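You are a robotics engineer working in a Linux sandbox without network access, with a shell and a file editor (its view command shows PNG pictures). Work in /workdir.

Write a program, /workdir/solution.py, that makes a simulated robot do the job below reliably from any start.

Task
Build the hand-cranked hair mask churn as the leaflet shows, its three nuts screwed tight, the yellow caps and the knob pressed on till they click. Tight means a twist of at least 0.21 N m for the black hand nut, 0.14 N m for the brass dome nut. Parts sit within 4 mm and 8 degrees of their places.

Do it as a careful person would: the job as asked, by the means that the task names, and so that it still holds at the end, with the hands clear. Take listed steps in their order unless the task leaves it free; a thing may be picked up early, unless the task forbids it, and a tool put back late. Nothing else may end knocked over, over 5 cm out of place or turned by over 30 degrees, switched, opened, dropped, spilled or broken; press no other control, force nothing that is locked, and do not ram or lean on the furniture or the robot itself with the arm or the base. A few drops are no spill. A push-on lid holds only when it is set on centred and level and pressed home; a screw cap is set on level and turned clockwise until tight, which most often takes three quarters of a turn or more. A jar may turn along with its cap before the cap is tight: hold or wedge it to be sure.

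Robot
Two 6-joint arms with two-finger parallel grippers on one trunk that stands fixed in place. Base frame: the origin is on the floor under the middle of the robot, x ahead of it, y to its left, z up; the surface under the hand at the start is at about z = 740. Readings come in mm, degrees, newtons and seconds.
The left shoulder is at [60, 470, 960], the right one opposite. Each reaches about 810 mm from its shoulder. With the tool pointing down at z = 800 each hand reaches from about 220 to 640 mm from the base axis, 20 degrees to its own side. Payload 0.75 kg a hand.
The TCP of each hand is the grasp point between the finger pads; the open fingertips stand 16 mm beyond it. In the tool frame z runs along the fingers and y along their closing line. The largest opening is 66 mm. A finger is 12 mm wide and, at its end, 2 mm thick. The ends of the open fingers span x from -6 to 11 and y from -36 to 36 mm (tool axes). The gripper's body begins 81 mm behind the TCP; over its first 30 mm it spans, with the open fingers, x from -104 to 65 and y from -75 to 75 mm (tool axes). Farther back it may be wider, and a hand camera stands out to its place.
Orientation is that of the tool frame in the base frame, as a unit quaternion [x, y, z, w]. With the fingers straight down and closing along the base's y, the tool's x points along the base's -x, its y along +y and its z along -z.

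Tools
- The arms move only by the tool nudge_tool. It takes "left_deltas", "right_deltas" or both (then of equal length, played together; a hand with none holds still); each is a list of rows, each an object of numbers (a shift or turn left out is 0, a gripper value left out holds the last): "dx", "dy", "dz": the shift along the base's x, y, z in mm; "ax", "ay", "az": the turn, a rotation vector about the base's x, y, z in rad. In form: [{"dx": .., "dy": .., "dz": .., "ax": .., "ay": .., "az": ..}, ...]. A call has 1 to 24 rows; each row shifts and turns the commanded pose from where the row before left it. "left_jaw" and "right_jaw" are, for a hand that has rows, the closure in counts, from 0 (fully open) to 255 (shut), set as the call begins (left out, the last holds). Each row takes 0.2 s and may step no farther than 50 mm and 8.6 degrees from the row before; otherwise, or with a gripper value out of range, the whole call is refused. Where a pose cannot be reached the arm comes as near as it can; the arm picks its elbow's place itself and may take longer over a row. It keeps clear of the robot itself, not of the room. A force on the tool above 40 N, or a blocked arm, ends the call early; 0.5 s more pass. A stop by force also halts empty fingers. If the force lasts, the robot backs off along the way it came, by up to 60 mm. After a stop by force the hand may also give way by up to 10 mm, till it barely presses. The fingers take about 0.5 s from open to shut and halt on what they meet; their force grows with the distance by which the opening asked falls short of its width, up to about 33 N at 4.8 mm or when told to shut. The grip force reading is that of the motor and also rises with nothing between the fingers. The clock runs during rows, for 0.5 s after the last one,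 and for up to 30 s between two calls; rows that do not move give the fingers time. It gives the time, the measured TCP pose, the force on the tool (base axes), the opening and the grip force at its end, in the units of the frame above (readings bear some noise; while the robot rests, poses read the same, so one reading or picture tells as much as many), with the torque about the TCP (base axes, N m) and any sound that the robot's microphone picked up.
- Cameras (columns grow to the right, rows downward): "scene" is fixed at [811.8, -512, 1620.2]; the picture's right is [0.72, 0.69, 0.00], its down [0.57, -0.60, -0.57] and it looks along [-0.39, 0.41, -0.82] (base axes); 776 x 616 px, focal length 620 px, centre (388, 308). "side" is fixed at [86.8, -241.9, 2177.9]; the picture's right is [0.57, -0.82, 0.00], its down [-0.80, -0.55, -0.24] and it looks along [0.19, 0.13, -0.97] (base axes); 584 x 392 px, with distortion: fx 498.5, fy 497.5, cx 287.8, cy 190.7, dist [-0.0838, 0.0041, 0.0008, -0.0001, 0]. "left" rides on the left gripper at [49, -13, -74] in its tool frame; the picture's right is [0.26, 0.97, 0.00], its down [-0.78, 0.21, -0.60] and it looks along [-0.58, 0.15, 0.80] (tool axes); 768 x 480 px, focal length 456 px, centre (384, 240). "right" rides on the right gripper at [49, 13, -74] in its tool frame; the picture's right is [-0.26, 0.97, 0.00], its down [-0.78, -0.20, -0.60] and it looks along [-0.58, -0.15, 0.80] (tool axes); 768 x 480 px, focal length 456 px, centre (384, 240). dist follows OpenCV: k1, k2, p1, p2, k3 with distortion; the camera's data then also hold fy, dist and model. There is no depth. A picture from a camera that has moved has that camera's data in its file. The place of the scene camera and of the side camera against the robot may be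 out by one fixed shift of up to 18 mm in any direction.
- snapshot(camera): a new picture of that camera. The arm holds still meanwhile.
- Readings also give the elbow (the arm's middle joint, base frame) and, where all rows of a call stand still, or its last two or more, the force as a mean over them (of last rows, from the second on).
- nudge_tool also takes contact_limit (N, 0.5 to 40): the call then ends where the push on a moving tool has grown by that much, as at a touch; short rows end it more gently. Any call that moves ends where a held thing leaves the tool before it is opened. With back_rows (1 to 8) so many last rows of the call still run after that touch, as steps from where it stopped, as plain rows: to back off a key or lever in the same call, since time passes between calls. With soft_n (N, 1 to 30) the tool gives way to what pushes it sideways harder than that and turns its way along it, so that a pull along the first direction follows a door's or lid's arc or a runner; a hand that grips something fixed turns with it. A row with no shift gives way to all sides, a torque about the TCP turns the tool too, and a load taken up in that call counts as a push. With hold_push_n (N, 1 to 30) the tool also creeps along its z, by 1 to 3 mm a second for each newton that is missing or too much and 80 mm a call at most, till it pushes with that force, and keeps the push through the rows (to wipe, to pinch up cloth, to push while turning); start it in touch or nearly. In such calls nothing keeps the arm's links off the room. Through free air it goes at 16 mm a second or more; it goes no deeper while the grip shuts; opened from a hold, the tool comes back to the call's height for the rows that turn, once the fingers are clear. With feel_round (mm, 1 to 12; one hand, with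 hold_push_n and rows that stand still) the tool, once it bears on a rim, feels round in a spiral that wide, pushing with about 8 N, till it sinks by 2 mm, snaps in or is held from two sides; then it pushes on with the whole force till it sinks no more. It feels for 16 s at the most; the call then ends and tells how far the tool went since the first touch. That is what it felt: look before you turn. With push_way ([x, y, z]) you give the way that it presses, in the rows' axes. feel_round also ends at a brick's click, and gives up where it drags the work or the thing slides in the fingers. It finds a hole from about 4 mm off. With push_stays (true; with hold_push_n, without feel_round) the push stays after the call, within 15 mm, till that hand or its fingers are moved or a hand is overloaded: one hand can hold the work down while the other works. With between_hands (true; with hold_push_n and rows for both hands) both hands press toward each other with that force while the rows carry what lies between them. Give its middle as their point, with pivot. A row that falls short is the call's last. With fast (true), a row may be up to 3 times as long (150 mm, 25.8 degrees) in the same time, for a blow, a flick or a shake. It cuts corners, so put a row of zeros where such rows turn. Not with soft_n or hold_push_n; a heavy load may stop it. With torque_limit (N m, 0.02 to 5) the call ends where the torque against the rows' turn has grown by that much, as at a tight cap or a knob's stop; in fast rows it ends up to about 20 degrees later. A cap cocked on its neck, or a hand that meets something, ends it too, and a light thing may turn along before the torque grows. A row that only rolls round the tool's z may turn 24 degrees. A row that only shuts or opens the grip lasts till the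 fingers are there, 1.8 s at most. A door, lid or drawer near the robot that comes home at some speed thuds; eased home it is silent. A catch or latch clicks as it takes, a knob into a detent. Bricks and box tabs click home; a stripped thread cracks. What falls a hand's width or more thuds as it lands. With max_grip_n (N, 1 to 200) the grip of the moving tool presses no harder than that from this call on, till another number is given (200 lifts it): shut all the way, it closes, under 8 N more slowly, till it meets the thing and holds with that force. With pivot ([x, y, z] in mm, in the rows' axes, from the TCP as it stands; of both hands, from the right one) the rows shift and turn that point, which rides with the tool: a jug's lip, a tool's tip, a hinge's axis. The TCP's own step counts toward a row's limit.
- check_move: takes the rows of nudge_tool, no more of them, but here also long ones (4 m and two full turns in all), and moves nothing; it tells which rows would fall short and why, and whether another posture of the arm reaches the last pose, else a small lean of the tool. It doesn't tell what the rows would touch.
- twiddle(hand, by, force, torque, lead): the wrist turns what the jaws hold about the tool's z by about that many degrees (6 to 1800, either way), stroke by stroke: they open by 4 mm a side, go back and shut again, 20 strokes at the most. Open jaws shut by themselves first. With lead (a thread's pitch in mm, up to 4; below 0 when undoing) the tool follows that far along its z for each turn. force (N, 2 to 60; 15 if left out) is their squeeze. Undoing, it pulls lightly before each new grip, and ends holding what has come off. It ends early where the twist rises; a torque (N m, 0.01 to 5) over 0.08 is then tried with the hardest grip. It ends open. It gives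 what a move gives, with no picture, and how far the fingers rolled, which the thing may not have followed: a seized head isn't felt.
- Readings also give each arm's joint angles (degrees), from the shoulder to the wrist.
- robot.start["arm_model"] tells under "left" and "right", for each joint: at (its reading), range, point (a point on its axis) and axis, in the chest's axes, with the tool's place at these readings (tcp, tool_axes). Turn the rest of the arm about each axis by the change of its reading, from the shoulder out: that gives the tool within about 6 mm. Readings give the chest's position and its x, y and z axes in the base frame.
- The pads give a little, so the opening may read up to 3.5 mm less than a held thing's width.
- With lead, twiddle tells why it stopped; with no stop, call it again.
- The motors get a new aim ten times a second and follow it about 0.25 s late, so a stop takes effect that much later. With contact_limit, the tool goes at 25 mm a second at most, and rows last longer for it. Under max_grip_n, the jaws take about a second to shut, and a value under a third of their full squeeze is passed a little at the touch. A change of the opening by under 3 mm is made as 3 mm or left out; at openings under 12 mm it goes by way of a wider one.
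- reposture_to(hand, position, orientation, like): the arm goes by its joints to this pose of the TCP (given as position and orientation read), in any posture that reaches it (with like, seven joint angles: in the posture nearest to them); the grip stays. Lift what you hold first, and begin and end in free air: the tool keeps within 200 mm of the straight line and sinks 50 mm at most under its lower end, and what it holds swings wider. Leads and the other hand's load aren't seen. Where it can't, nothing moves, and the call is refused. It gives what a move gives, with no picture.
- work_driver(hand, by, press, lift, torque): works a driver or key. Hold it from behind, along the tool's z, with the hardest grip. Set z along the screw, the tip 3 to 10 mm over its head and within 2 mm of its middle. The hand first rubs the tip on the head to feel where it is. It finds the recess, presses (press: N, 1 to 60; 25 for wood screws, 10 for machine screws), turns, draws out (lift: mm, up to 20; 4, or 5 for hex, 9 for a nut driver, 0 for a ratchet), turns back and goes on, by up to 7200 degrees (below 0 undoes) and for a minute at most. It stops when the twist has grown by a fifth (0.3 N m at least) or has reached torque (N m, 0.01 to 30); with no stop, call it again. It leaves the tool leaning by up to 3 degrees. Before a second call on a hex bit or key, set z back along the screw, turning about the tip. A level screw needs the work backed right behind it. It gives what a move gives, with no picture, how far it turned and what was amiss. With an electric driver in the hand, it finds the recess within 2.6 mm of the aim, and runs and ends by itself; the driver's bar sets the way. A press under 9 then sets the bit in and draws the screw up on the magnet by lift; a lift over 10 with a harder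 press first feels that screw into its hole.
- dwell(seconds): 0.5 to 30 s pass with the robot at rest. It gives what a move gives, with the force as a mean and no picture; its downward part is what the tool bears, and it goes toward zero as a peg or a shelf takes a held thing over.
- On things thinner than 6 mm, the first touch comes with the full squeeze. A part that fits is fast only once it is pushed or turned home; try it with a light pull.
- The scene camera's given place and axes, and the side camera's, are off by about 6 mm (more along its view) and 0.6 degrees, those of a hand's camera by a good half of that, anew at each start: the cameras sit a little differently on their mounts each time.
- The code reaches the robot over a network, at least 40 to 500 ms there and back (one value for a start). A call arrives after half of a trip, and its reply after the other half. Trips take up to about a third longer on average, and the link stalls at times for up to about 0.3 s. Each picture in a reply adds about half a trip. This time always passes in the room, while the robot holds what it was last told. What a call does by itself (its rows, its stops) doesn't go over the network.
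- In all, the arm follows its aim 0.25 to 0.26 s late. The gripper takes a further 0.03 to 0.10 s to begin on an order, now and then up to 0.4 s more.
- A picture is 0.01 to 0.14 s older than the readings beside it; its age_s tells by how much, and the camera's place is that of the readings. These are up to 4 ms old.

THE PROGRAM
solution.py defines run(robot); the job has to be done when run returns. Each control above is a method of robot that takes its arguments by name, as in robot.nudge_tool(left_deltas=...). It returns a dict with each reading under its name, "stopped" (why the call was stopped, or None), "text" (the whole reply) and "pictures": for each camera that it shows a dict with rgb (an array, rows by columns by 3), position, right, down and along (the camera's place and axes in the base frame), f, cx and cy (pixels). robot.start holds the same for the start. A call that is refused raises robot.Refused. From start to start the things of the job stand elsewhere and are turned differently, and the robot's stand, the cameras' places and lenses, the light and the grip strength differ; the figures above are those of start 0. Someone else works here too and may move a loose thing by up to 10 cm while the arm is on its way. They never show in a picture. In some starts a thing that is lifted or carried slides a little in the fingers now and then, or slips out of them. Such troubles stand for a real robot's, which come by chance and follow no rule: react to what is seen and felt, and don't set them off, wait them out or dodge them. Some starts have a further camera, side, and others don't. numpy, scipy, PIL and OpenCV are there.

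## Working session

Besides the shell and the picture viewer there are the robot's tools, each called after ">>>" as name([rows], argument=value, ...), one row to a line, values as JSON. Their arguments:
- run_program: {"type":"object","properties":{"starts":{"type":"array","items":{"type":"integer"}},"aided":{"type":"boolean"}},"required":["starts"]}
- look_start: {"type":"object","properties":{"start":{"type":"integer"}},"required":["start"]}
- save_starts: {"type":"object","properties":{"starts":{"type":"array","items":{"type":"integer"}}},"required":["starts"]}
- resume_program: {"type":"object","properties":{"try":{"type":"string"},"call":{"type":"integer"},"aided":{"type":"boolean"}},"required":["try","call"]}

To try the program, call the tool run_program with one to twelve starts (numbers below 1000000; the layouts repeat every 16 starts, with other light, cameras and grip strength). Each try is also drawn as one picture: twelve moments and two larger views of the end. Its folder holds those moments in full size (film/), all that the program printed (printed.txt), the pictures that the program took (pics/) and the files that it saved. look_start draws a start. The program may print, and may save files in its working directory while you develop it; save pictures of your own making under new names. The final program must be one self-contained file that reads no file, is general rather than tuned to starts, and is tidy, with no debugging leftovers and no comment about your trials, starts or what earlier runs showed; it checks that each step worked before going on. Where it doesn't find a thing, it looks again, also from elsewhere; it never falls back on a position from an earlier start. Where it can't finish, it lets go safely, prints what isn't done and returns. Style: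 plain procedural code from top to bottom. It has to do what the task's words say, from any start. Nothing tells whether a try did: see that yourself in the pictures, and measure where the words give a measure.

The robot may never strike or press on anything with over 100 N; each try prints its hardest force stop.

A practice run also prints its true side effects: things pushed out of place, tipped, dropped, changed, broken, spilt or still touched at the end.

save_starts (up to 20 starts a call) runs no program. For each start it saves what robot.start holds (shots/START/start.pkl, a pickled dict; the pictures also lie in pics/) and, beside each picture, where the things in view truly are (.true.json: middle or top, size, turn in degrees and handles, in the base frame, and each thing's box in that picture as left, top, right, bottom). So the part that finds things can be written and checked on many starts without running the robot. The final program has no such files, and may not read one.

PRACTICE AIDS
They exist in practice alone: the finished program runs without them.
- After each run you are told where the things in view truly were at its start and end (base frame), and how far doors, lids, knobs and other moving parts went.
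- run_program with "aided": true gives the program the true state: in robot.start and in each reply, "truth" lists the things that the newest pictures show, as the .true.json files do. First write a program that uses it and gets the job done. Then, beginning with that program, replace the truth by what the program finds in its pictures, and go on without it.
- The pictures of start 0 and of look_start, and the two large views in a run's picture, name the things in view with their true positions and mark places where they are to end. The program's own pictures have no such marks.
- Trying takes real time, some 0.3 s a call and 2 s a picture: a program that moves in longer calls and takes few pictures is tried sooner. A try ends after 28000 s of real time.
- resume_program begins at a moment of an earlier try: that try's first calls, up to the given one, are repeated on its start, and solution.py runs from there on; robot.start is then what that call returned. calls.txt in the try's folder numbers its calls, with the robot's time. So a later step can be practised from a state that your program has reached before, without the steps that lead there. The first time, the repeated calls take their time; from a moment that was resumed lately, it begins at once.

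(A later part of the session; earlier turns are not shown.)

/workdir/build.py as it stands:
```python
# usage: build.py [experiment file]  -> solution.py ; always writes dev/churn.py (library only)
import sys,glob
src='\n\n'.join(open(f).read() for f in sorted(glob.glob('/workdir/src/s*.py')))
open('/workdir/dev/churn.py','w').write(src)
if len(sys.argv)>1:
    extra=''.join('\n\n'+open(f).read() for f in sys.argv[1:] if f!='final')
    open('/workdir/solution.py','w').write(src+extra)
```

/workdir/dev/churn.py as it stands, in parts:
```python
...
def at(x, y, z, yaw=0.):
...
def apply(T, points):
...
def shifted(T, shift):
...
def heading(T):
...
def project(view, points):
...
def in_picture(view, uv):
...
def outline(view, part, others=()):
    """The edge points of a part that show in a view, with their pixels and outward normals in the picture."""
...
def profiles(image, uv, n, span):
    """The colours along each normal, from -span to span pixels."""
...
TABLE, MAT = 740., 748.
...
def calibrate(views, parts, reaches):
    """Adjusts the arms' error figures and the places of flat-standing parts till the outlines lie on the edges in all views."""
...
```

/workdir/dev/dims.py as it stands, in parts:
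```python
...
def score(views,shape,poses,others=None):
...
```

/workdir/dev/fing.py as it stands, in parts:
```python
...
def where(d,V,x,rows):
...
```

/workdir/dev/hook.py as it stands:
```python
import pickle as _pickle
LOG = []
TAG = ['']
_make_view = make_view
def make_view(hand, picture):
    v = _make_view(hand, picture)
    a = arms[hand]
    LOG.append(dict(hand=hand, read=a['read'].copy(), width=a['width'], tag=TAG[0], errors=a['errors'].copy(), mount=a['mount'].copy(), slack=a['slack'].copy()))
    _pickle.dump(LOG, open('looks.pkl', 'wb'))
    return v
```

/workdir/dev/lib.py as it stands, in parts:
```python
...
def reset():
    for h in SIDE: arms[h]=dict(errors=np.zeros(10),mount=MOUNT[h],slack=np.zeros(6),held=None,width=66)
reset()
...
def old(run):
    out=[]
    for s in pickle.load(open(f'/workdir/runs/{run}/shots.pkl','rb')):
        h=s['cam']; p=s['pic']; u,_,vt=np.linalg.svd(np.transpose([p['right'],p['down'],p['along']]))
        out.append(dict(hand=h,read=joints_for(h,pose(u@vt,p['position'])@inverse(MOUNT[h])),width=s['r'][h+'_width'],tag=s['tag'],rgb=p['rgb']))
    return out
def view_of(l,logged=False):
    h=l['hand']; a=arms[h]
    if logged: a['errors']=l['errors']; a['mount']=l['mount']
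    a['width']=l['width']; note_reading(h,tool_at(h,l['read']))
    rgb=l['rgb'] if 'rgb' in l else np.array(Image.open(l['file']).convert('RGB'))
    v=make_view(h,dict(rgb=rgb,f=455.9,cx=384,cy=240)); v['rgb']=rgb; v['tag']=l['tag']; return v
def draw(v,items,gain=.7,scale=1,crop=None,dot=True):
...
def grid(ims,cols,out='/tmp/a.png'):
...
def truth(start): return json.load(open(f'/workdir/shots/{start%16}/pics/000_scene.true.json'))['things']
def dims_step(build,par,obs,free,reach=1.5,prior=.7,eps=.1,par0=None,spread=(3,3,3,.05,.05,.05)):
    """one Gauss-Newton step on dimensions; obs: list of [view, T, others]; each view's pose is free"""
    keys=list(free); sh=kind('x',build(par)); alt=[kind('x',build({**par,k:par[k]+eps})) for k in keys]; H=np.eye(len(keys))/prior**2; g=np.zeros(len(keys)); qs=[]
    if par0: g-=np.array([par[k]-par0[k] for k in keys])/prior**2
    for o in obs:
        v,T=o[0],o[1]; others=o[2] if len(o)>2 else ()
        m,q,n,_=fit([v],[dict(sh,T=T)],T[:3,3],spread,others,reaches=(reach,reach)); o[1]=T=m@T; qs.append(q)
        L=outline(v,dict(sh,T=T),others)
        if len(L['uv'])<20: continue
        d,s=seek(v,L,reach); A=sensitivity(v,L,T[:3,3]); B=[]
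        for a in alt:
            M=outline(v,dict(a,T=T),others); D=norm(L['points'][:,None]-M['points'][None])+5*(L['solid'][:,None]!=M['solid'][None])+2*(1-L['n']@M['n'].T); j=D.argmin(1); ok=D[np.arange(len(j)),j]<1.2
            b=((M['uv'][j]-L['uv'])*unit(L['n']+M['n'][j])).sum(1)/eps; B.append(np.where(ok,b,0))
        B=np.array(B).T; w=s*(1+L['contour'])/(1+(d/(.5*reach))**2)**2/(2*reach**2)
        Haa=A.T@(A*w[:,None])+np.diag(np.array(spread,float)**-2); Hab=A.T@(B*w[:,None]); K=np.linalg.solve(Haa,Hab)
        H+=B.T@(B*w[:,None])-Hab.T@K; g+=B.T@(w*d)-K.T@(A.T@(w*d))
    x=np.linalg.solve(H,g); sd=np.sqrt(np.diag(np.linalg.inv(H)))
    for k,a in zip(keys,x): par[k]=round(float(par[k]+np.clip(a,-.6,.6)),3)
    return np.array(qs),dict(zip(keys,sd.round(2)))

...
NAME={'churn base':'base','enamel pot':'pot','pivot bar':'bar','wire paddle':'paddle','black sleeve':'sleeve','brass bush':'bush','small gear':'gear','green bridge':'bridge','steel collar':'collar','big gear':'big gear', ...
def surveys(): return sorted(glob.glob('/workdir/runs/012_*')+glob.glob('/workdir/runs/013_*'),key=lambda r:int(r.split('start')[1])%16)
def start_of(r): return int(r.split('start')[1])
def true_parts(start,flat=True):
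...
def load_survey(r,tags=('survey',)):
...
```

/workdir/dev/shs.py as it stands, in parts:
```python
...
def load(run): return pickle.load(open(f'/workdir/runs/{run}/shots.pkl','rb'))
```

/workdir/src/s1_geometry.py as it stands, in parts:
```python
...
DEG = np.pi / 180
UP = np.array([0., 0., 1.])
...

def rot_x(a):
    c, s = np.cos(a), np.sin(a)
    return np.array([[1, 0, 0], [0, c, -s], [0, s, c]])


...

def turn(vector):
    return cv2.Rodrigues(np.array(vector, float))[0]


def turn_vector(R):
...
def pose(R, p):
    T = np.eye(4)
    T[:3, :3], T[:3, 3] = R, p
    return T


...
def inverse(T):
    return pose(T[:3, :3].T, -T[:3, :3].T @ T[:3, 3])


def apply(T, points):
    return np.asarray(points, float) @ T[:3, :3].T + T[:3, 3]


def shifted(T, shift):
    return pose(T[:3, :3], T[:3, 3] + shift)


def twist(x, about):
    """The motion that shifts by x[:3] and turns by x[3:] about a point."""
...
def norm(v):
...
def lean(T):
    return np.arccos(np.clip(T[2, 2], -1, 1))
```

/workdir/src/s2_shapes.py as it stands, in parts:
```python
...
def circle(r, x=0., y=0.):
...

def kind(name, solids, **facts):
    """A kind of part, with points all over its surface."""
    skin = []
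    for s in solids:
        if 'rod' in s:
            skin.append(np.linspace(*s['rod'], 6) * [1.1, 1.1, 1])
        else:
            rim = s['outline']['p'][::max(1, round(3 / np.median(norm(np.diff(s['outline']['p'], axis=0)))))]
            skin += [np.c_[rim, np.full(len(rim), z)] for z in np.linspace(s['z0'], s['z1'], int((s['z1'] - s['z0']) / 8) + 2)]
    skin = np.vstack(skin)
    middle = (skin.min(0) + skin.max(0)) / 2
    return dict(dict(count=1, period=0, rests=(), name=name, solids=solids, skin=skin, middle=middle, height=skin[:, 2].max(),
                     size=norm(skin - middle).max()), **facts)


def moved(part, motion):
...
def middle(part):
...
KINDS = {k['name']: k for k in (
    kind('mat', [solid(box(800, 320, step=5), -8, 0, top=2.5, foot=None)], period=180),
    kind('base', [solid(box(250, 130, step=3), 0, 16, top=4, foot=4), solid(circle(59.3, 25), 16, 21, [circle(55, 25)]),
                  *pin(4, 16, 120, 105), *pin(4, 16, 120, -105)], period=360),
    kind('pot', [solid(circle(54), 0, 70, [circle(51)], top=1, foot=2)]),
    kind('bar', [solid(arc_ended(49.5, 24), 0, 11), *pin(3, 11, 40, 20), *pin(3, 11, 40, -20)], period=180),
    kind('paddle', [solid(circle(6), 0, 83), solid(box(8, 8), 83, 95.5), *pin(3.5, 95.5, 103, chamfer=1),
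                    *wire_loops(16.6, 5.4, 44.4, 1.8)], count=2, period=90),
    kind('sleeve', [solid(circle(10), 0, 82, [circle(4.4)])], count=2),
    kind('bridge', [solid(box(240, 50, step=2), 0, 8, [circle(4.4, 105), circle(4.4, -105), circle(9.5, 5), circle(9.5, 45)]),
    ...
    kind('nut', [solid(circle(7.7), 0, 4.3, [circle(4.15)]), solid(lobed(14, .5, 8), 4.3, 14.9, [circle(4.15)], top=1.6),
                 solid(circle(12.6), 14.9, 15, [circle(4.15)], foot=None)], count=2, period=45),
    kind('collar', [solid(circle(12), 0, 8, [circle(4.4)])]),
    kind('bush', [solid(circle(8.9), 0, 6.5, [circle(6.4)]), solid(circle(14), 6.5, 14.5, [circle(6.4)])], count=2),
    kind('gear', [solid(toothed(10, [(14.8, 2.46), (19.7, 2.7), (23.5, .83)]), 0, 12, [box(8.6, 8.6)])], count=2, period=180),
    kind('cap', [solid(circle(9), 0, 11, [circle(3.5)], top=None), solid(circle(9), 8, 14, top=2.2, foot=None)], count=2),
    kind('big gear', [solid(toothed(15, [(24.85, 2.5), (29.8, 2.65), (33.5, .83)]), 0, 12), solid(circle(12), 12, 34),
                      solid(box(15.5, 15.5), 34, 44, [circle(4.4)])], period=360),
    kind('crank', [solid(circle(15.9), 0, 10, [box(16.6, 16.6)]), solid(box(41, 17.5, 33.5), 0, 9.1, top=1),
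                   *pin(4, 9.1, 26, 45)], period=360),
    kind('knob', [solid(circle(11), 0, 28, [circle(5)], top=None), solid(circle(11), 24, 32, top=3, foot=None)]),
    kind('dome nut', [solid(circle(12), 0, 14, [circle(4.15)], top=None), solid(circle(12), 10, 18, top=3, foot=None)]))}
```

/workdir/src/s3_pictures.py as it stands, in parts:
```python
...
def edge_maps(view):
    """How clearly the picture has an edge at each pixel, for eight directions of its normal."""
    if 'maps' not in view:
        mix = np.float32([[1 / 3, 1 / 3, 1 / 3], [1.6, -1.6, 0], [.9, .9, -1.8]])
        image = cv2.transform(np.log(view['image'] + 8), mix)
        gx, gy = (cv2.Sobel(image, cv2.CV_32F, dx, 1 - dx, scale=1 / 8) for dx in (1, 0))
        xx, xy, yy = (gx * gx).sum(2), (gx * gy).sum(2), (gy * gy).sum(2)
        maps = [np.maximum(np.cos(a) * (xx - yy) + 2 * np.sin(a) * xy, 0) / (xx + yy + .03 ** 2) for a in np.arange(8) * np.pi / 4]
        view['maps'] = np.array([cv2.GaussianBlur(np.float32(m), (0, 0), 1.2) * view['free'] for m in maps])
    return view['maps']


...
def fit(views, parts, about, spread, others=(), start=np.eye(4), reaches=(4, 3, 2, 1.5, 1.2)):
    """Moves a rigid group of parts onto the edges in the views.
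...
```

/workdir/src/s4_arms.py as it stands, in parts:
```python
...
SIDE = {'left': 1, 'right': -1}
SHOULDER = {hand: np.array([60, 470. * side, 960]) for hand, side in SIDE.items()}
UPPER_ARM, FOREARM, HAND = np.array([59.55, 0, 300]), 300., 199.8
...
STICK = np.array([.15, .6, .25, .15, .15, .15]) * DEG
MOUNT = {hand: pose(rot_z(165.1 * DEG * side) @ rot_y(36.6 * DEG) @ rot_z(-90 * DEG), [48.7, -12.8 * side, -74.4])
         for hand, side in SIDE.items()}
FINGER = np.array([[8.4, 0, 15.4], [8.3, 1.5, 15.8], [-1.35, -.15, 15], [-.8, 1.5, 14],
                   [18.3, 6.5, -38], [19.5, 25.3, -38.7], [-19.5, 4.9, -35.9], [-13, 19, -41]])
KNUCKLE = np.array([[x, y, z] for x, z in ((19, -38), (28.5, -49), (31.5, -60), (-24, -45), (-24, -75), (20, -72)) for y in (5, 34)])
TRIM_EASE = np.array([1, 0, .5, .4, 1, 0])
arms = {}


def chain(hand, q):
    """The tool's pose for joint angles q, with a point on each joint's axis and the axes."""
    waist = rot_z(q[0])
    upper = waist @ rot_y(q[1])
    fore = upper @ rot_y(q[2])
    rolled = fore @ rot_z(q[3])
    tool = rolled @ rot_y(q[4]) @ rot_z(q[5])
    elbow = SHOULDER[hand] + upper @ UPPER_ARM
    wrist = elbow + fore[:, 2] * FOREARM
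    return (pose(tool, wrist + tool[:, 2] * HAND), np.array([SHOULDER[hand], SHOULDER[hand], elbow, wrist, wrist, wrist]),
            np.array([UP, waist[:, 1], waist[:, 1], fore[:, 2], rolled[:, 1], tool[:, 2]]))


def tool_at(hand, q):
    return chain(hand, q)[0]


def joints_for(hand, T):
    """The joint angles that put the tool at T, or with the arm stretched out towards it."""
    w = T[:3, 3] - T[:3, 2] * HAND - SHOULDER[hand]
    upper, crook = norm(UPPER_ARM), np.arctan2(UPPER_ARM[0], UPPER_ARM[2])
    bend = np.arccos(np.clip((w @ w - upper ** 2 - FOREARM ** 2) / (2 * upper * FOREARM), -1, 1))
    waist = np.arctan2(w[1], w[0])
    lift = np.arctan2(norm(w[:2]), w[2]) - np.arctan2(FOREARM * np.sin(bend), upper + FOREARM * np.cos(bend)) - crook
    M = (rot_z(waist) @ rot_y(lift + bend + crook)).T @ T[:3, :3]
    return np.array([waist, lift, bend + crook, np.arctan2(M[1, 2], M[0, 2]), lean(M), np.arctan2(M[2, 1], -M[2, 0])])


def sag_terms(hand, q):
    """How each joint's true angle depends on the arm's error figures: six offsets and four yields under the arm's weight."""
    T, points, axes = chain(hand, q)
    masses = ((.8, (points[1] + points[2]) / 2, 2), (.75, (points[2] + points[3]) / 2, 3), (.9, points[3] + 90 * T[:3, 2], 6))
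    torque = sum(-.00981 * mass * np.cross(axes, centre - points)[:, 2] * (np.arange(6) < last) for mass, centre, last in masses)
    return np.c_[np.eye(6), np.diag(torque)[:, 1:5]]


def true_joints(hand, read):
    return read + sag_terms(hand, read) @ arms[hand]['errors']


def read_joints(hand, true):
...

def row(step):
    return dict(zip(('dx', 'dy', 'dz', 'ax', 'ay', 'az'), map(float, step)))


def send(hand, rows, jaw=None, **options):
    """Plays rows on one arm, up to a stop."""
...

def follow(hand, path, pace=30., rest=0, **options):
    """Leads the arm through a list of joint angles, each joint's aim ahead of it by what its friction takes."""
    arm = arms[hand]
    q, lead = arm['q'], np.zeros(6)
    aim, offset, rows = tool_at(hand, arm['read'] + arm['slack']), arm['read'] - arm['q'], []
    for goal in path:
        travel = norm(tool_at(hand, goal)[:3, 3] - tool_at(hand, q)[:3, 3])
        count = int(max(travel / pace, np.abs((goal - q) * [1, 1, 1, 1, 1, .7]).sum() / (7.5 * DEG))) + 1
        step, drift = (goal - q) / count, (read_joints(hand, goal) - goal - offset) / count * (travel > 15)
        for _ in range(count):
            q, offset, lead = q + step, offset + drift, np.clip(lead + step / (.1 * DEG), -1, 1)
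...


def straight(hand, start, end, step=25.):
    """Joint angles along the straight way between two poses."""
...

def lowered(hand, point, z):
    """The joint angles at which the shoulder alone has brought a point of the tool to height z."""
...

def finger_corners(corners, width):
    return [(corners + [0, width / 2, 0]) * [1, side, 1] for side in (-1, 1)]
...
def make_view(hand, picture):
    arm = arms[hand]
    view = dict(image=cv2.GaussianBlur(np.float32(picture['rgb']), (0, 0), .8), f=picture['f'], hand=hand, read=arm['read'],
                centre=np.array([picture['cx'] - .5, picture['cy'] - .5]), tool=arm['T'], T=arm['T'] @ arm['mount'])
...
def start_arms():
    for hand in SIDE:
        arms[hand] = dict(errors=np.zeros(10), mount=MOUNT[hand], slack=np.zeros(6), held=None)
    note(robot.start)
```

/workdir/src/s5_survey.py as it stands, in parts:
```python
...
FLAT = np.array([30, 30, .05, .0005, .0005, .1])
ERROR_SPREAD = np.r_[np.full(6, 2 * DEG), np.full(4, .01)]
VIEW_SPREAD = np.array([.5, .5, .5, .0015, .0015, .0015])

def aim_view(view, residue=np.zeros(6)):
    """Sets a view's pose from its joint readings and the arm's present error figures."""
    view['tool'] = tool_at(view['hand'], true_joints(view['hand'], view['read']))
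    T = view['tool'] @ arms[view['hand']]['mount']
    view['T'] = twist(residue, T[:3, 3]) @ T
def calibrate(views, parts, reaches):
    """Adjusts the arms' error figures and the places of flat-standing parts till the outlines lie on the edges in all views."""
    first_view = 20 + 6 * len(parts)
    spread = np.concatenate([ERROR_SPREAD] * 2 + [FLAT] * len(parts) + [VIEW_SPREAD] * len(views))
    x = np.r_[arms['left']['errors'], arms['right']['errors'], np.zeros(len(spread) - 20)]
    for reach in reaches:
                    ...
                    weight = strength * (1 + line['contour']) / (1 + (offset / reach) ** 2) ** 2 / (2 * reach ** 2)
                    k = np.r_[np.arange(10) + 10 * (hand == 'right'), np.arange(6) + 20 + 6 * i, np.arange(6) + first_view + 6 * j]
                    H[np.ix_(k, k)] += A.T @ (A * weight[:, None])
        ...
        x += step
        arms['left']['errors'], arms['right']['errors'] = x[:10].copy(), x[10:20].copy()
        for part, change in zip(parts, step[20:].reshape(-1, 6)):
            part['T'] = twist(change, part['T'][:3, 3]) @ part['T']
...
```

```bash
cd /workdir && python3 - <<'E'
s=open('src/s4_arms.py').read()
s=s.replace('''FINGER = np.array([[8.4, 0, 15.4], [8.3, 1.5, 15.8], [-1.35, -.15, 15], [-.8, 1.5, 14],
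                   [18.3, 6.5, -38], [19.5, 25.3, -38.7], [-19.5, 4.9, -35.9], [-13, 19, -41]])''','''FINGER = np.array([[8.42, 0, 15.37], [8.32, 1.5, 15.77], [-1.33, -.15, 15], [-.79, 1.5, 14],
                   [18.12, 6.5, -38.07], [19.32, 25.3, -38.77], [-19.67, 4.9, -35.83], [-13.19, 19, -40.95]])''')
a=s.index('def chain('); b=s.index('def row(')
s=s[:a]+'''def chain(hand, q):
    """The tool's pose as the robot reckons it from joint angles q, with a point on each joint's axis and the axes."""
    waist = rot_z(q[0])
    upper = waist @ rot_y(q[1])
    fore = upper @ rot_y(q[2])
    rolled = fore @ rot_z(q[3])
    tool = rolled @ rot_y(q[4]) @ rot_z(q[5])
    elbow = SHOULDER[hand] + upper @ UPPER_ARM
    wrist = elbow + fore[:, 2] * FOREARM
    return (pose(tool, wrist + tool[:, 2] * HAND), np.array([SHOULDER[hand], SHOULDER[hand], elbow, wrist, wrist, wrist]),
            np.array([UP, waist[:, 1], waist[:, 1], fore[:, 2], rolled[:, 1], tool[:, 2]]))


def solve_chain(hand, T):
    """The joint angles for one pose or many, with the arm stretched out towards those that lie too far."""
    w = T[..., :3, 3] - T[..., :3, 2] * HAND - SHOULDER[hand]
    upper, crook = norm(UPPER_ARM), np.arctan2(UPPER_ARM[0], UPPER_ARM[2])
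    bend = np.arccos(np.clip((norm(w) ** 2 - upper ** 2 - FOREARM ** 2) / (2 * upper * FOREARM), -1, 1))
    waist = np.arctan2(w[..., 1], w[..., 0])
    lift = np.arctan2(norm(w[..., :2]), w[..., 2]) - np.arctan2(FOREARM * np.sin(bend), upper + FOREARM * np.cos(bend)) - crook
    M = rot_y(-lift - bend - crook) @ rot_z(-waist) @ T[..., :3, :3]
    return np.stack([waist, lift, bend + crook, np.arctan2(M[..., 1, 2], M[..., 0, 2]), lean(M),
                     np.arctan2(M[..., 2, 1], -M[..., 2, 0])], -1)


def set_errors(hand, errors):
    """An arm's error figures are six offsets of its joints' readings and a twist of its shoulder."""
    arms[hand].update(errors=errors, offsets=errors[:6], stand=twist(errors[6:], SHOULDER[hand]))


def tool_at(hand, q):
    """The tool's true pose at joint readings q."""
    return arms[hand]['stand'] @ chain(hand, q + arms[hand]['offsets'])[0]


def joints_for(hand, T):
    """The joint readings at which the tool truly is at T."""
    return solve_chain(hand, inverse(arms[hand]['stand']) @ T) - arms[hand]['offsets']


def note_reading(hand, T):
    arms[hand]['q'] = solve_chain(hand, T)
    arms[hand]['T'] = tool_at(hand, arms[hand]['q'])


def note(reply):
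    """Takes the readings of a reply in."""
    for hand, arm in arms.items():
        note_reading(hand, pose(Rotation.from_quat(reply[hand + '_orientation']).as_matrix(), reply[hand + '_position']))
        arm['width'] = reply[hand + '_width']
        arm['force'] = np.array(reply[hand + '_contact_force'])
    return reply


'''+s[b:]
a=s.index('def follow('); b=s.index('def straight(')
s=s[:a]+'''def follow(hand, path, pace=30., rest=0, touching=False, **options):
    """Leads the arm through a list of joint readings, each joint's aim ahead of it by what its friction takes."""
    arm = arms[hand]
    q, before, lead = arm['q'], arm['q'], np.zeros(6)
    aim, rows = chain(hand, q + arm['slack'])[0], []
    for goal in path:
        travel = norm(tool_at(hand, goal)[:3, 3] - tool_at(hand, q)[:3, 3])
        count = int(max(travel / pace, np.abs((goal - q) * [1, 1, 1, 1, 1, .7]).sum() / (7.5 * DEG))) + 1
        step = (goal - q) / count
        for _ in range(count):
            q, lead = q + step, np.clip(lead + step / (.1 * DEG), -1, 1)
            T = chain(hand, q + STICK * lead)[0]
            move = np.r_[T[:3, 3] - aim[:3, 3], turn_vector(T[:3, :3] @ aim[:3, :3].T)]
            pieces = int(max(norm(move[:3]) / 48, norm(move[3:]) / (8.4 * DEG))) + 1
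            rows += [row(move / pieces)] * pieces
            aim = T
    reply = send(hand, rows + [row([0])] * rest, **options)
    if touching and not reply['stopped']:
        arm['slack'] = q + STICK * lead - arm['q']
    elif not reply['stopped']:
        behind = np.where(np.abs(arm['q'] - before) < 1.5 * DEG, q - arm['q'], 0)
        arm['slack'] = np.clip(STICK * lead + behind, -1.3 * STICK, 1.3 * STICK)
    return reply


'''+s[b:]
a=s.index('def lowered('); b=s.index('def finger_corners(')
open('dev/old_trim.txt','w').write(s[a:b])
s=s[:a]+s[b:]
s=s.replace("TRIM_EASE = np.array([1, 0, .5, .4, 1, 0])\n","").replace("read=arm['read'],","q=arm['q'],")
s=s.replace("""        arms[hand] = dict(errors=np.zeros(10), mount=MOUNT[hand], slack=np.zeros(6), held=None)
""","""        arms[hand] = dict(mount=MOUNT[hand], slack=np.zeros(6), held=None)
        set_errors(hand, np.zeros(12))
""")
open('src/s4_arms.py','w').write(s)

s=open('src/s1_geometry.py').read()
a=s.index('def rot_x('); b=s.index('def turn(')
s=s[:a]+'''def rot(a, i, j):
    """The turn by one angle or many that takes axis i towards axis j."""
    R = np.zeros(np.shape(a) + (3, 3)) + np.eye(3)
    R[..., i, i] = R[..., j, j] = np.cos(a)
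    R[..., j, i], R[..., i, j] = np.sin(a), -np.sin(a)
    return R


def rot_y(a):
    return rot(a, 2, 0)


def rot_z(a):
    return rot(a, 0, 1)


'''+s[b:]
s=s.replace('''    T = np.eye(4)
    T[:3, :3], T[:3, 3] = R, p
    return T''','''    T = np.zeros(np.broadcast_shapes(np.shape(R)[:-2], np.shape(p)[:-1]) + (4, 4))
    T[..., :3, :3], T[..., :3, 3], T[..., 3, 3] = R, p, 1
    return T''').replace('''    return pose(T[:3, :3].T, -T[:3, :3].T @ T[:3, 3])''','''    return np.linalg.inv(T)''').replace('''    return np.asarray(points, float) @ T[:3, :3].T + T[:3, 3]''','''    """One pose applied to points, or many poses to the same points."""
    shift = T[..., None, :3, 3] if np.ndim(points) == 2 else T[..., :3, 3]
    return np.asarray(points, float) @ np.swapaxes(T[..., :3, :3], -1, -2) + shift''').replace("pose(T[:3, :3], T[:3, 3] + shift)","pose(T[..., :3, :3], T[..., :3, 3] + shift)").replace("np.clip(T[2, 2], -1, 1)","np.clip(T[..., 2, 2], -1, 1)")
open('src/s1_geometry.py','w').write(s)

s=open('src/s5_survey.py').read()
s=s.replace("np.r_[np.full(6, 2 * DEG), np.full(4, .01)]","np.r_[np.array([.7, .5, .5, 2.2, 1.5, 2.5]) * DEG, 4, 2.5, 1.7, .005, .006, .003]").replace("np.array([.5, .5, .5, .0015, .0015, .0015])","np.array([.4, .4, .4, .001, .001, .001])")
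s=s.replace("true_joints(view['hand'], view['read'])","view['q']").replace("first_view = 20 +","first_view = 24 +").replace("len(spread) - 20","len(spread) - 24").replace("view['read'])\n            carry = np.c_[np.cross(axes, eye - points), axes].T @ sag_terms(hand, view['read'])","""view['q'] + arms[hand]['offsets'])
            points, axes = np.vstack([points, [SHOULDER[hand]] * 3]), np.vstack([axes, np.eye(3)])
            carry = np.insert(np.c_[np.cross(axes, eye - points), axes], [6] * 3, np.eye(3, 6), 0).T""").replace("np.arange(10) + 10 * (hand == 'right'), np.arange(6) + 20 + 6 * i","np.arange(12) + 12 * (hand == 'right'), np.arange(6) + 24 + 6 * i").replace("""        arms['left']['errors'], arms['right']['errors'] = x[:10].copy(), x[10:20].copy()""","""        set_errors('left', x[:12].copy())
        set_errors('right', x[12:24].copy())""").replace("step[20:]","step[24:]")
open('src/s5_survey.py','w').write(s)

s=open('dev/lib.py').read()
s=s.replace("arms[h]=dict(errors=np.zeros(10),mount=MOUNT[h],slack=np.zeros(6),held=None,width=66)","arms[h]=dict(mount=MOUNT[h],slack=np.zeros(6),held=None,width=66); set_errors(h,np.zeros(12))").replace("read=joints_for(h,","read=solve_chain(h,").replace("a['errors']=l['errors']; a['mount']","set_errors(h,l['errors']); a['mount']").replace("note_reading(h,tool_at(h,l['read']))","note_reading(h,chain(h,l['read'])[0])")
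open('dev/lib.py','w').write(s)
s=open('dev/hook.py').read().replace("a['read'].copy()","a['q'].copy()"); open('dev/hook.py','w').write(s)
E
python3 build.py; cd dev; cat > t_col.py <<'E'
from lib import *
def feat(im): L=np.log(im+6); return np.stack([L[...,0]-L[...,1],L[...,1]-L[...,2],L.mean(-1)],-1)
S={}; REF=[]
for r in surveys():
    V=load_survey(r); M=pickle.load(open(r+'/meas.pkl','rb')); P=true_parts(start_of(r))
    g=np.array([[x,y,748] for x in range(400,521,10) for y in range(-330,331,10)],float)
    for h in SIDE:
        ref=[]
        for v,m in zip(V,M):
            if v['hand']!=h: continue
            uv=project(v,g); uv=uv[in_picture(v,uv)].astype(int); f=feat(v['image'][uv[:,1],uv[:,0]]); ref.append(f); v['b']=np.median(f[:,2]) if len(f)>20 else np.nan
        ref=np.median(np.vstack(ref),0); REF.append(np.r_[ref,np.nanstd([v['b'] for v in V if v['hand']==h])])
        for v,m in zip(V,M):
            if v['hand']!=h or m['q']<.6: continue
            v['T']=m['T']
            for p in P:
                L=outline(v,p,P); k=L['contour']&~np.array([s['steel'] for s in p['solids']])[L['solid']]
                if k.sum()<10: continue
                c=profiles(v['image'],L['uv'][k],L['n'][k],8); S.setdefault(p['name'],[]).append(feat(c[:,5 if p['name'] not in('mat','base','bridge') else 0])-ref)
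                if p['name']=='mat': S.setdefault('table',[]).append(feat(c[:,16])-ref)
print('ref',np.mean(REF,0),np.std(REF,0))
for k,x in S.items():
    x=np.vstack(x); print(k.ljust(9),*[np.percentile(x[:,i],[10,25,50,75,90]).round(2) for i in range(3)])
E
OMP_NUM_THREADS=1 python3 t_col.py
```

```text
ref [0.   0.23 4.34 0.16] [0.03 0.03 0.1  0.04]
mat       [-0.    0.    0.01  0.02  0.05] [-0.06 -0.04 -0.01  0.    0.02] [-0.14  0.06  0.21  0.33  0.42]
table     [0.16 0.17 0.19 0.2  0.21] [0.05 0.09 0.11 0.13 0.15] [0.07 0.28 0.43 0.55 0.65]
pot       [0.08 0.09 0.11 0.13 0.15] [-0.12 -0.06  0.    0.05  0.11] [-0.35 -0.09  0.21  0.4   0.52]
bar       [-0.39 -0.35 -0.28 -0.18 -0.05] [-0.57 -0.55 -0.51 -0.41 -0.31] [-0.81 -0.54 -0.15  0.04  0.15]
paddle    [-0.    0.01  0.05  0.11  0.16] [-0.07 -0.04 -0.01  0.03  0.07] [-0.35 -0.2  -0.06  0.07  0.23]
sleeve    [0.02 0.04 0.06 0.09 0.11] [-0.11 -0.07 -0.02  0.03  0.07] [-1.37 -1.07 -0.76 -0.55 -0.32]
bush      [0.23 0.27 0.36 0.39 0.41] [0.58 0.79 0.99 1.13 1.22] [-0.8  -0.56 -0.38 -0.2   0.25]
base      [-0.36 -0.32 -0.29 -0.26 -0.22] [0.06 0.08 0.1  0.12 0.15] [-0.75 -0.51 -0.28 -0.13 -0.02]
bridge    [-0.32 -0.3  -0.28 -0.21 -0.05] [-0.05  0.06  0.1   0.12  0.14] [-0.35 -0.25 -0.11  0.02  0.47]
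gear      [0.07 0.08 0.09 0.1  0.13] [-0.09 -0.08 -0.06 -0.04 -0.01] [-0.22  0.13  0.56  0.73  0.82]
big gear  [0.81 1.03 1.16 1.31 1.45] [-0.03  0.    0.03  0.08  0.12] [-1.25 -0.96 -0.62 -0.36 -0.19]
crank     [-0.    0.03  0.09  0.14  0.15] [-0.13 -0.05 -0.    0.02  0.04] [-0.52 -0.27  0.07  0.26  0.67]
cap       [0.27 0.29 0.31 0.32 0.34] [0.93 1.07 1.18 1.28 1.35] [-0.6  -0.4  -0.11  0.09  0.2 ]
collar    [0.01 0.05 0.11 0.14 0.15] [-0.08 -0.03  0.    0.03  0.04] [-0.53 -0.26  0.11  0.28  0.43]
```

```bash
cd /workdir && python3 - <<'E'
s=open('src/s2_shapes.py').read()
s=s.replace("dict(count=1, period=0, rests=(), name=name","dict(count=1, period=0, rests=(0,), name=name, colour=colour").replace("def kind(name, solids, **facts):","def kind(name, colour, solids, **facts):")
s=s.replace('''"""A kind of part, with points all over its surface."""''','''"""A kind of part. It looks the same after a turn by period degrees (0: after any) and can rest at the tilts in rests."""''')
for n,c in {'mat':'mat','base':'green','pot':'cream','bar':'blue','paddle':'steel','sleeve':'black','bridge':'green','nut':'black','collar':'steel','bush':'brass','gear':'white','cap':'yellow','big gear':'red','crank':'steel','knob':'brown','dome nut':'brass'}.items():
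    s=s.replace(f"kind('{n}', ",f"kind('{n}', '{c}', ")
s=s.replace("count=2, period=90)","count=2, period=90, rests=(0, 90))").replace("14.5, [circle(6.4)])], count=2)","14.5, [circle(6.4)])], count=2,\n         rests=(0, 54, 180))").replace("top=2.2, foot=None)], count=2)","top=2.2, foot=None)],\n         count=2, rests=(0, 90, 180))").replace("32, top=3, foot=None)])","32, top=3, foot=None)],\n         rests=(0, 90, 180))").replace("18, top=3, foot=None)])","18, top=3, foot=None)],\n         rests=(0, 90, 180))").replace("count=2, period=45)","count=2, period=45, rests=(0, 180))")
s=s.replace("count=2, period=180)","count=2,\n         period=180, teeth=10)").replace("[circle(4.4)])], period=360),\n    kind('crank'","[circle(4.4)])], period=360, teeth=15),\n    kind('crank'")
open('src/s2_shapes.py','w').write(s)
s=open('dev/lib.py').read().replace("kind('x',build","kind('x','',build"); open('dev/lib.py','w').write(s)
E
cat > src/s6_finding.py <<'E'
# ---------------------------------------------------------------- finding the parts

# A colour is log(red / green), log(green / blue) and log(brightness / the picture's median), each with its spread.
COLOURS = dict(mat=((0, .23, 0), (.06, .07, .6)), green=((-.29, .33, -.3), (.1, .09, .6)), blue=((-.3, -.27, -.3), (.16, .17, .7)),
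               red=((1.15, .26, -.7), (.35, .2, .8)), yellow=((.31, 1.4, -.2), (.1, .3, .6)), brass=((.35, 1.2, -.5), (.12, .35, .7)),
               brown=((.55, .6, -.6), (.13, .17, .6)), black=((.05, .15, -1.1), (.09, .15, .35)),
               white=((.09, .17, .4), (.04, .05, .3)), cream=((.11, .23, 0), (.04, .08, .6)), steel=((.11, .22, 0), (.05, .07, .6)))
CELL = 4.
GRID = np.stack(np.meshgrid(np.arange(200, 760, CELL), np.arange(-700, 640, CELL), indexing='ij'), -1)
things = {}


def coloured(view, colour):
    """How well each pixel has a colour; steel has to glint as well."""
    if colour not in view:
        logs = np.log(view['image'] + 6)
        grey = logs.mean(2)
        tint = np.dstack([logs[..., :2] - logs[..., 1:] - arms[view['hand']]['cast'], grey - np.median(grey[view['free']])])
        mean, spread = np.float32(COLOURS[colour])
        likeness = np.exp(-.5 * (((tint - mean) / spread) ** 2).sum(2))
        if colour == 'steel':
            likeness = cv2.GaussianBlur(likeness, (0, 0), 2) * np.minimum(2 * edge_maps(view)[::2].mean(0) * 3, 1)
        view[colour] = np.float16(likeness)
    return np.float32(view[colour])


def measure_cast(hand, views):
    """Finds a camera's colour cast from the mat."""
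    logs = np.log(np.vstack([view['image'][view['free']][::50] for view in views]) + 6)
    tints, cast = logs[:, :2] - logs[:, 1:] - COLOURS['mat'][0][:2], np.zeros(2)
    for width in (.1, .07, .05, .04):
        cast = np.median(tints[norm(tints - cast) < width], 0)
    arms[hand]['cast'] = np.float32(cast)


def floor(points):
    """The height of the mat or the table under some points."""
    if 'mat' not in things:
        return np.full(np.shape(points)[:-1], MAT)
    mat = things['mat']
    inside = np.abs((points[..., :2] - mat['T'][:2, 3]) @ mat['T'][:2, :2]) < mat['skin'][:, :2].max(0) - .7
    return np.where(inside.all(-1), MAT, TABLE)


def settled(part, R, xy):
    """A part with its middle over xy, turned by R and lowered onto what lies beneath."""
    T = pose(R, np.r_[xy[:2], 0] - R @ part['middle'])
    skin = apply(T, part['skin'])
    lift = (floor(skin) - skin[:, 2]).max() + {'bridge': 8, 'mat': -8}.get(part['name'], 0)
    return dict(part, T=shifted(T, UP * lift))


def attitudes(part):
    """The ways in which a part can rest on level ground."""
    found = []
    for tilt in part['rests']:
        period = 360 / part['teeth'] if 'teeth' in part else part['period'] if tilt in (0, 180) else 360
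        count = int(period * DEG * min(part['size'], 150) / 5) + 1
        found += [rot_z(k * period * DEG / count) @ rot_y(tilt * DEG) @ rot_z(45 * DEG * (tilt == 90)) for k in range(count)]
    return found


def slopes(part, xy):
    """The tilts that the mat's edge may give a part near xy."""
    found = [np.eye(3)]
    if 'mat' in things and part['size'] < 60:
        mat = things['mat']
        local = (xy - mat['T'][:2, 3]) @ mat['T'][:2, :2]
        beyond = np.abs(local) - mat['skin'][:, :2].max(0)
        axis = np.argmax(beyond)
        if abs(beyond[axis]) < part['size']:
            along = np.cross(UP, mat['T'][:3, axis] * np.sign(local[axis]))
            found += [turn(along * share * min(8 / part['size'], .6)) for share in (.6, 1.1)]
    return found


def top_view(views, colour, height):
    """How well the views agree on a colour at each cell of the grid, at a height above the floor."""
    points = np.dstack([GRID, floor(GRID) + height])
    total, weights = 0, 1e-3
    for view in views:
        uv = np.float32(project(view, points))
        weight = (300 / norm(points - view['T'][:3, 3])) ** 4 * cv2.remap(np.uint8(view['free']), uv, None, cv2.INTER_NEAREST)
        total = total + weight * cv2.remap(cv2.blur(coloured(view, colour), (5, 5)), uv, None, cv2.INTER_LINEAR)
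        weights = weights + weight
    return np.float32(total / weights)


def stencil(part, R):
    """A filter that answers where a part's footprint stands out from its surroundings."""
    corners = (part['skin'] - part['middle']) @ R.T
    half = int(norm(corners[:, :2]).max() / CELL) + 4
    inside = np.zeros((2 * half + 1,) * 2, np.float32)
    cv2.fillConvexPoly(inside, cv2.convexHull(np.int32(np.round(corners[:, 1::-1] / CELL + half))), 1)
    around = cv2.dilate(inside, np.ones((7, 7))) - inside
    return inside / inside.sum() - .7 * around / around.sum()


def candidates(views, part, count, allowed):
    """The likeliest places of a kind of part, each with the attitudes that suit it."""
    evidence = top_view(views, part['colour'], {'mat': 0, 'base': 16, 'bridge': 16, 'big gear': 12, 'bar': 11, 'paddle': 20}.get(
        part['name'], part['height'] * .6))
    ways = attitudes(part)
    scores = np.array([cv2.filter2D(evidence, -1, stencil(part, R), borderType=cv2.BORDER_CONSTANT) for R in ways])
    best = scores.max(0) * allowed
    found = []
    while len(found) < count and best.max() > max(.02, .2 * scores.max()):
        i, j = np.unravel_index(best.argmax(), best.shape)
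        near = scores[:, max(i - 2, 0):i + 3, max(j - 2, 0):j + 3].max((1, 2))
        margin = .97 if part['size'] > 100 else .6
        found.append((GRID[i, j], [R for R, score in zip(ways, near) if score >= margin * best[i, j]]))
        best[norm(GRID - GRID[i, j]) < max(20, .7 * part['size'])] = 0
    return found


def glide(views, part, others, reach):
    """Shifts a part over the table, by up to reach, to where its outline lies best on edges; gives it with that score."""
    steps = np.arange(-reach, reach + .1, 1.5)
    shifts = np.stack(np.meshgrid(steps, steps, [0.]), -1).reshape(-1, 3)
    total, count = 0, 20
    for view in views:
        line = outline(view, part, others)
        pick = slice(None, None, len(line['uv']) // 120 + 1)
        k = np.round(np.arctan2(line['n'][pick, 1], line['n'][pick, 0]) * 8 / np.pi).astype(int) % 8
        uv = line['uv'][pick, None] + project(view, middle(part) + shifts) - project(view, middle(part))
        uv = np.clip(uv + .5, 0, np.array(view['free'].shape[::-1]) - 1).astype(int)
        total, count = total + edge_maps(view)[k[:, None], uv[..., 1], uv[..., 0]].sum(0), count + len(k)
    return total.max() / count, dict(part, T=shifted(part['T'], shifts[total.argmax()]))


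def best_views(views, point, count):
    def rank(view):
        return norm(point - view['T'][:3, 3]) / (.01 + in_picture(view, project(view, point + 15 * np.r_[np.eye(3), -np.eye(3)])).mean() ** 3)
    return [view for view in sorted(views, key=rank)[:count] if in_picture(view, project(view, point[None]))[0]]


def colour_share(views, part, others):
    """How much of a part's outline has the part's colour on its inside."""
    values = [0.]
    for view in views:
        line = outline(view, part, others)
        pick = line['contour'] & ~np.array([s['steel'] for s in part['solids']])[line['solid']]
        uv = (line['uv'] - 2.5 * line['n'] + .5)[pick].astype(int)
        values += list(coloured(view, part['colour'])[uv[:, 1], uv[:, 0]])
    return np.mean(values)


def refined(views, part, others, spread, reaches=(4, 3, 2, 1.5, 1.2)):
    motion, share, _, _ = fit(views, [part], middle(part), spread, others, reaches=reaches)
    return dict(moved(part, motion), share=share)


def identify(views, part, xy, ways, others):
    """The pose near xy in which a kind of part fits the views best."""
    large = part['size'] > 100
    views = best_views(views, np.r_[xy, MAT + 10], 6 if large else 4)
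    if not views:
        return dict(part, score=0)
    tilts = slopes(part, xy)
    guesses = sorted((glide(views[:3], settled(part, tilt @ R, xy), others, 12 if large else 9) for R in ways for tilt in tilts),
                     key=lambda guess: -guess[0])
    give = .12 if len(tilts) > 1 else .01
    spread = [4, 4, 1.5, give, give, .1]
    fits = [refined(views, settled(guess, guess['T'][:3, :3], middle(guess)), others, spread) for _, guess in guesses[:4]]
    best = max(fits, key=lambda guess: guess['share'])
    if 'teeth' in part:
        turns = np.arange(0, part['period'], 360 / part['teeth']) * DEG
        fits = [refined(views, dict(best, T=best['T'] @ at(0, 0, 0, a)), others, spread, (1.2,)) for a in turns]
        best = max(fits, key=lambda guess: guess['share'])
    return dict(best, score=best['share'] * min(1, colour_share(views, best, others) / .3), cs=colour_share(views, best, others))


def find(views, part, others, count=1, within=True):
    """Up to count parts of a kind that the views show apart from the others, the best first."""
    allowed = within & (GRID[..., 0] < 700)
    for other in others:
        if other['name'] != 'mat':
            corners = cv2.convexHull(np.int32((apply(other['T'], other['skin'])[:, 1::-1] - GRID[0, 0, ::-1]) / CELL + .5))
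            allowed = allowed & (cv2.fillConvexPoly(np.zeros(allowed.shape, np.uint8), corners, 1) == 0)
    tries = count + (1 if part['size'] > 50 and part['colour'] != 'steel' else 3 if part['colour'] != 'steel' else 6)
    fits = [identify(views, part, xy, ways, others) for xy, ways in candidates(views, part, tries, allowed)]
    found = []
    for guess in sorted(fits, key=lambda guess: -guess['score']):
        if guess['score'] > .1 and all(norm(middle(guess) - middle(other)) > 18 for other in found):
            found.append(guess)
    return found
E
sed -i "s/slack=np.zeros(6), held=None)/slack=np.zeros(6), cast=np.zeros(2), held=None)/" src/s4_arms.py
sed -i "s/view\['maps'\] = np.array(\[cv2.GaussianBlur(np.float32(m), (0, 0), 1.2) \* view\['free'\] for m in maps\])/view['maps'] = np.float16([cv2.GaussianBlur(np.float32(m), (0, 0), 1.2) * view['free'] for m in maps])/" src/s3_pictures.py
sed -i "s/np.minimum(2 \* edge_maps(view)\[::2\].mean(0) \* 3, 1)/np.minimum(6 * np.float32(edge_maps(view)[::2]).mean(0), 1)/; s/uv\[..., 1\], uv\[..., 0\]\].sum(0)/uv[..., 1], uv[..., 0]].sum(0, float)/" src/s6_finding.py
python3 build.py
cat > dev/t_find.py <<'E'
from lib import *
import time
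ORDER=['base','bridge','pot','bar','big gear','sleeve','knob','bush','cap','dome nut','nut','gear','crank','paddle','collar']
def whole(r,verbose=True):
    t0=time.time(); V=load_survey(r); things.clear()
    for h in SIDE: measure_cast(h,[v for v in V if v['hand']==h])
    xy,ways=candidates(V,KINDS['mat'],1,True)[0]; mat=settled(KINDS['mat'],ways[len(ways)//2],xy)
    calibrate(V,[mat],(25,20,16,12,9,7,5,4,3)); things['mat']=mat
    print(start_of(r),'mat',xy,len(ways),mat['T'][:3,3].round(1),round(heading(mat['T'])/DEG,1),round(time.time()-t0))
    TR=truth(start_of(r))
    for n in ORDER:
        t=time.time(); k=KINDS[n]; F=find(V,k,list(things.values()),k['count']); s=''
        for i,f in enumerate(F[:k['count']+1]):
            e=[norm(middle(f)-x['centre']) for x in TR if NAME[x['name']]==n]
            s+=f" [{f['score']:.2f} c{f['cs']:.2f} t{lean(f['T'])/DEG:.0f} e{min(e) if e else -1:.0f}]"+('|' if i==k['count']-1 else '')
        for i,f in enumerate(F[:k['count']]): things[f'{n} {i}']=f
        if verbose: print('  ',n,s,f'{time.time()-t:.1f}s')
        if n=='big gear': calibrate(V,list(things.values()),(6,5,4,3,2,2,1.5))
    pickle.dump({k:(p['name'],p['T']) for k,p in things.items()},open(r+'/found.pkl','wb'))
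    return V
if __name__=='__main__':
    for i in sys.argv[1:]: V=whole(surveys()[int(i)])
    grid([draw(V[j],list(things.values())) for j in (1,8,11,18)],2)
E
cd dev; OMP_NUM_THREADS=1 python3 t_find.py 0
```

```text
96 mat [448. -88.] 1 [463.  -90.3 748. ] 90.0 2
   base  [0.67 c0.65 t0 e5]| [0.28 c0.56 t0 e102] 3.1s
   bridge  [0.74 c0.62 t0 e5]| [0.34 c0.47 t0 e89] 2.0s
   pot  [0.17 c0.49 t0 e453]| [0.16 c0.36 t0 e382] 0.9s
   bar  [0.64 c0.38 t0 e5]| [0.26 c0.24 t0 e35] 1.7s
   big gear  [0.74 c0.65 t0 e5]| [0.36 c0.45 t1 e18] 2.8s
   sleeve  [0.83 c0.44 t0 e5] [0.81 c0.45 t0 e5]| [0.35 c0.32 t2 e432] 1.2s
   knob  [0.85 c0.47 t90 e-1]| 2.5s
   bush  [0.71 c0.57 t3 e5] [0.65 c0.61 t33 e5]| [0.47 c0.45 t172 e467] 2.7s
   cap  [0.82 c0.67 t0 e6] [0.80 c0.71 t0 e122]| [0.55 c0.36 t31 e207] 2.0s
   dome nut  [0.71 c0.53 t25 e-1]| [0.44 c0.33 t90 e-1] 1.6s
   nut  [0.62 c0.55 t0 e-1] [0.54 c0.50 t29 e-1]| [0.22 c0.23 t180 e-1] 1.2s
   gear  [0.83 c0.58 t0 e5] [0.83 c0.56 t0 e5]| [0.29 c0.55 t0 e168] 2.2s
   crank  [0.40 c0.41 t0 e360]| [0.37 c0.42 t0 e252] 6.3s
   paddle  [0.35 c0.55 t90 e306] [0.34 c0.59 t90 e356]| [0.32 c0.43 t1 e469] 9.4s
   collar  [0.78 c0.41 t28 e6]| [0.42 c0.33 t0 e140] 0.7s
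```

```bash
cd /workdir/dev && cat > /tmp/t.py <<'E'
import sys; sys.path.insert(0,'/workdir/dev')
from lib import *
r=surveys()[int(sys.argv[1])]; V=load_survey(r); things.clear()
for h in SIDE: measure_cast(h,[v for v in V if v['hand']==h]); print(arms[h]['cast'])
xy,ways=candidates(V,KINDS['mat'],1,True)[0]; mat=settled(KINDS['mat'],ways[len(ways)//2],xy)
calibrate(V,[mat],(25,20,16,12,9,7,5,4,3)); things['mat']=mat
ims=[]
for c,h in (('mat',0),('cream',42),('cream',10),('steel',6),('steel',20),('steel',40)):
    e=top_view(V,c,h); ims.append(cv2.resize(np.uint8(np.clip(e*300,0,255))[::-1,::-1],None,fx=2.5,fy=2.5,interpolation=cv2.INTER_NEAREST))
grid(ims,2)
grid([np.uint8(coloured(V[j],c)*255) for j in (16,18) for c in ('cream','steel')],2,'/tmp/b.png')
E
OMP_NUM_THREADS=1 python3 /tmp/t.py 0
```

```text
[0. 0.]
[0.04 0.01]
```

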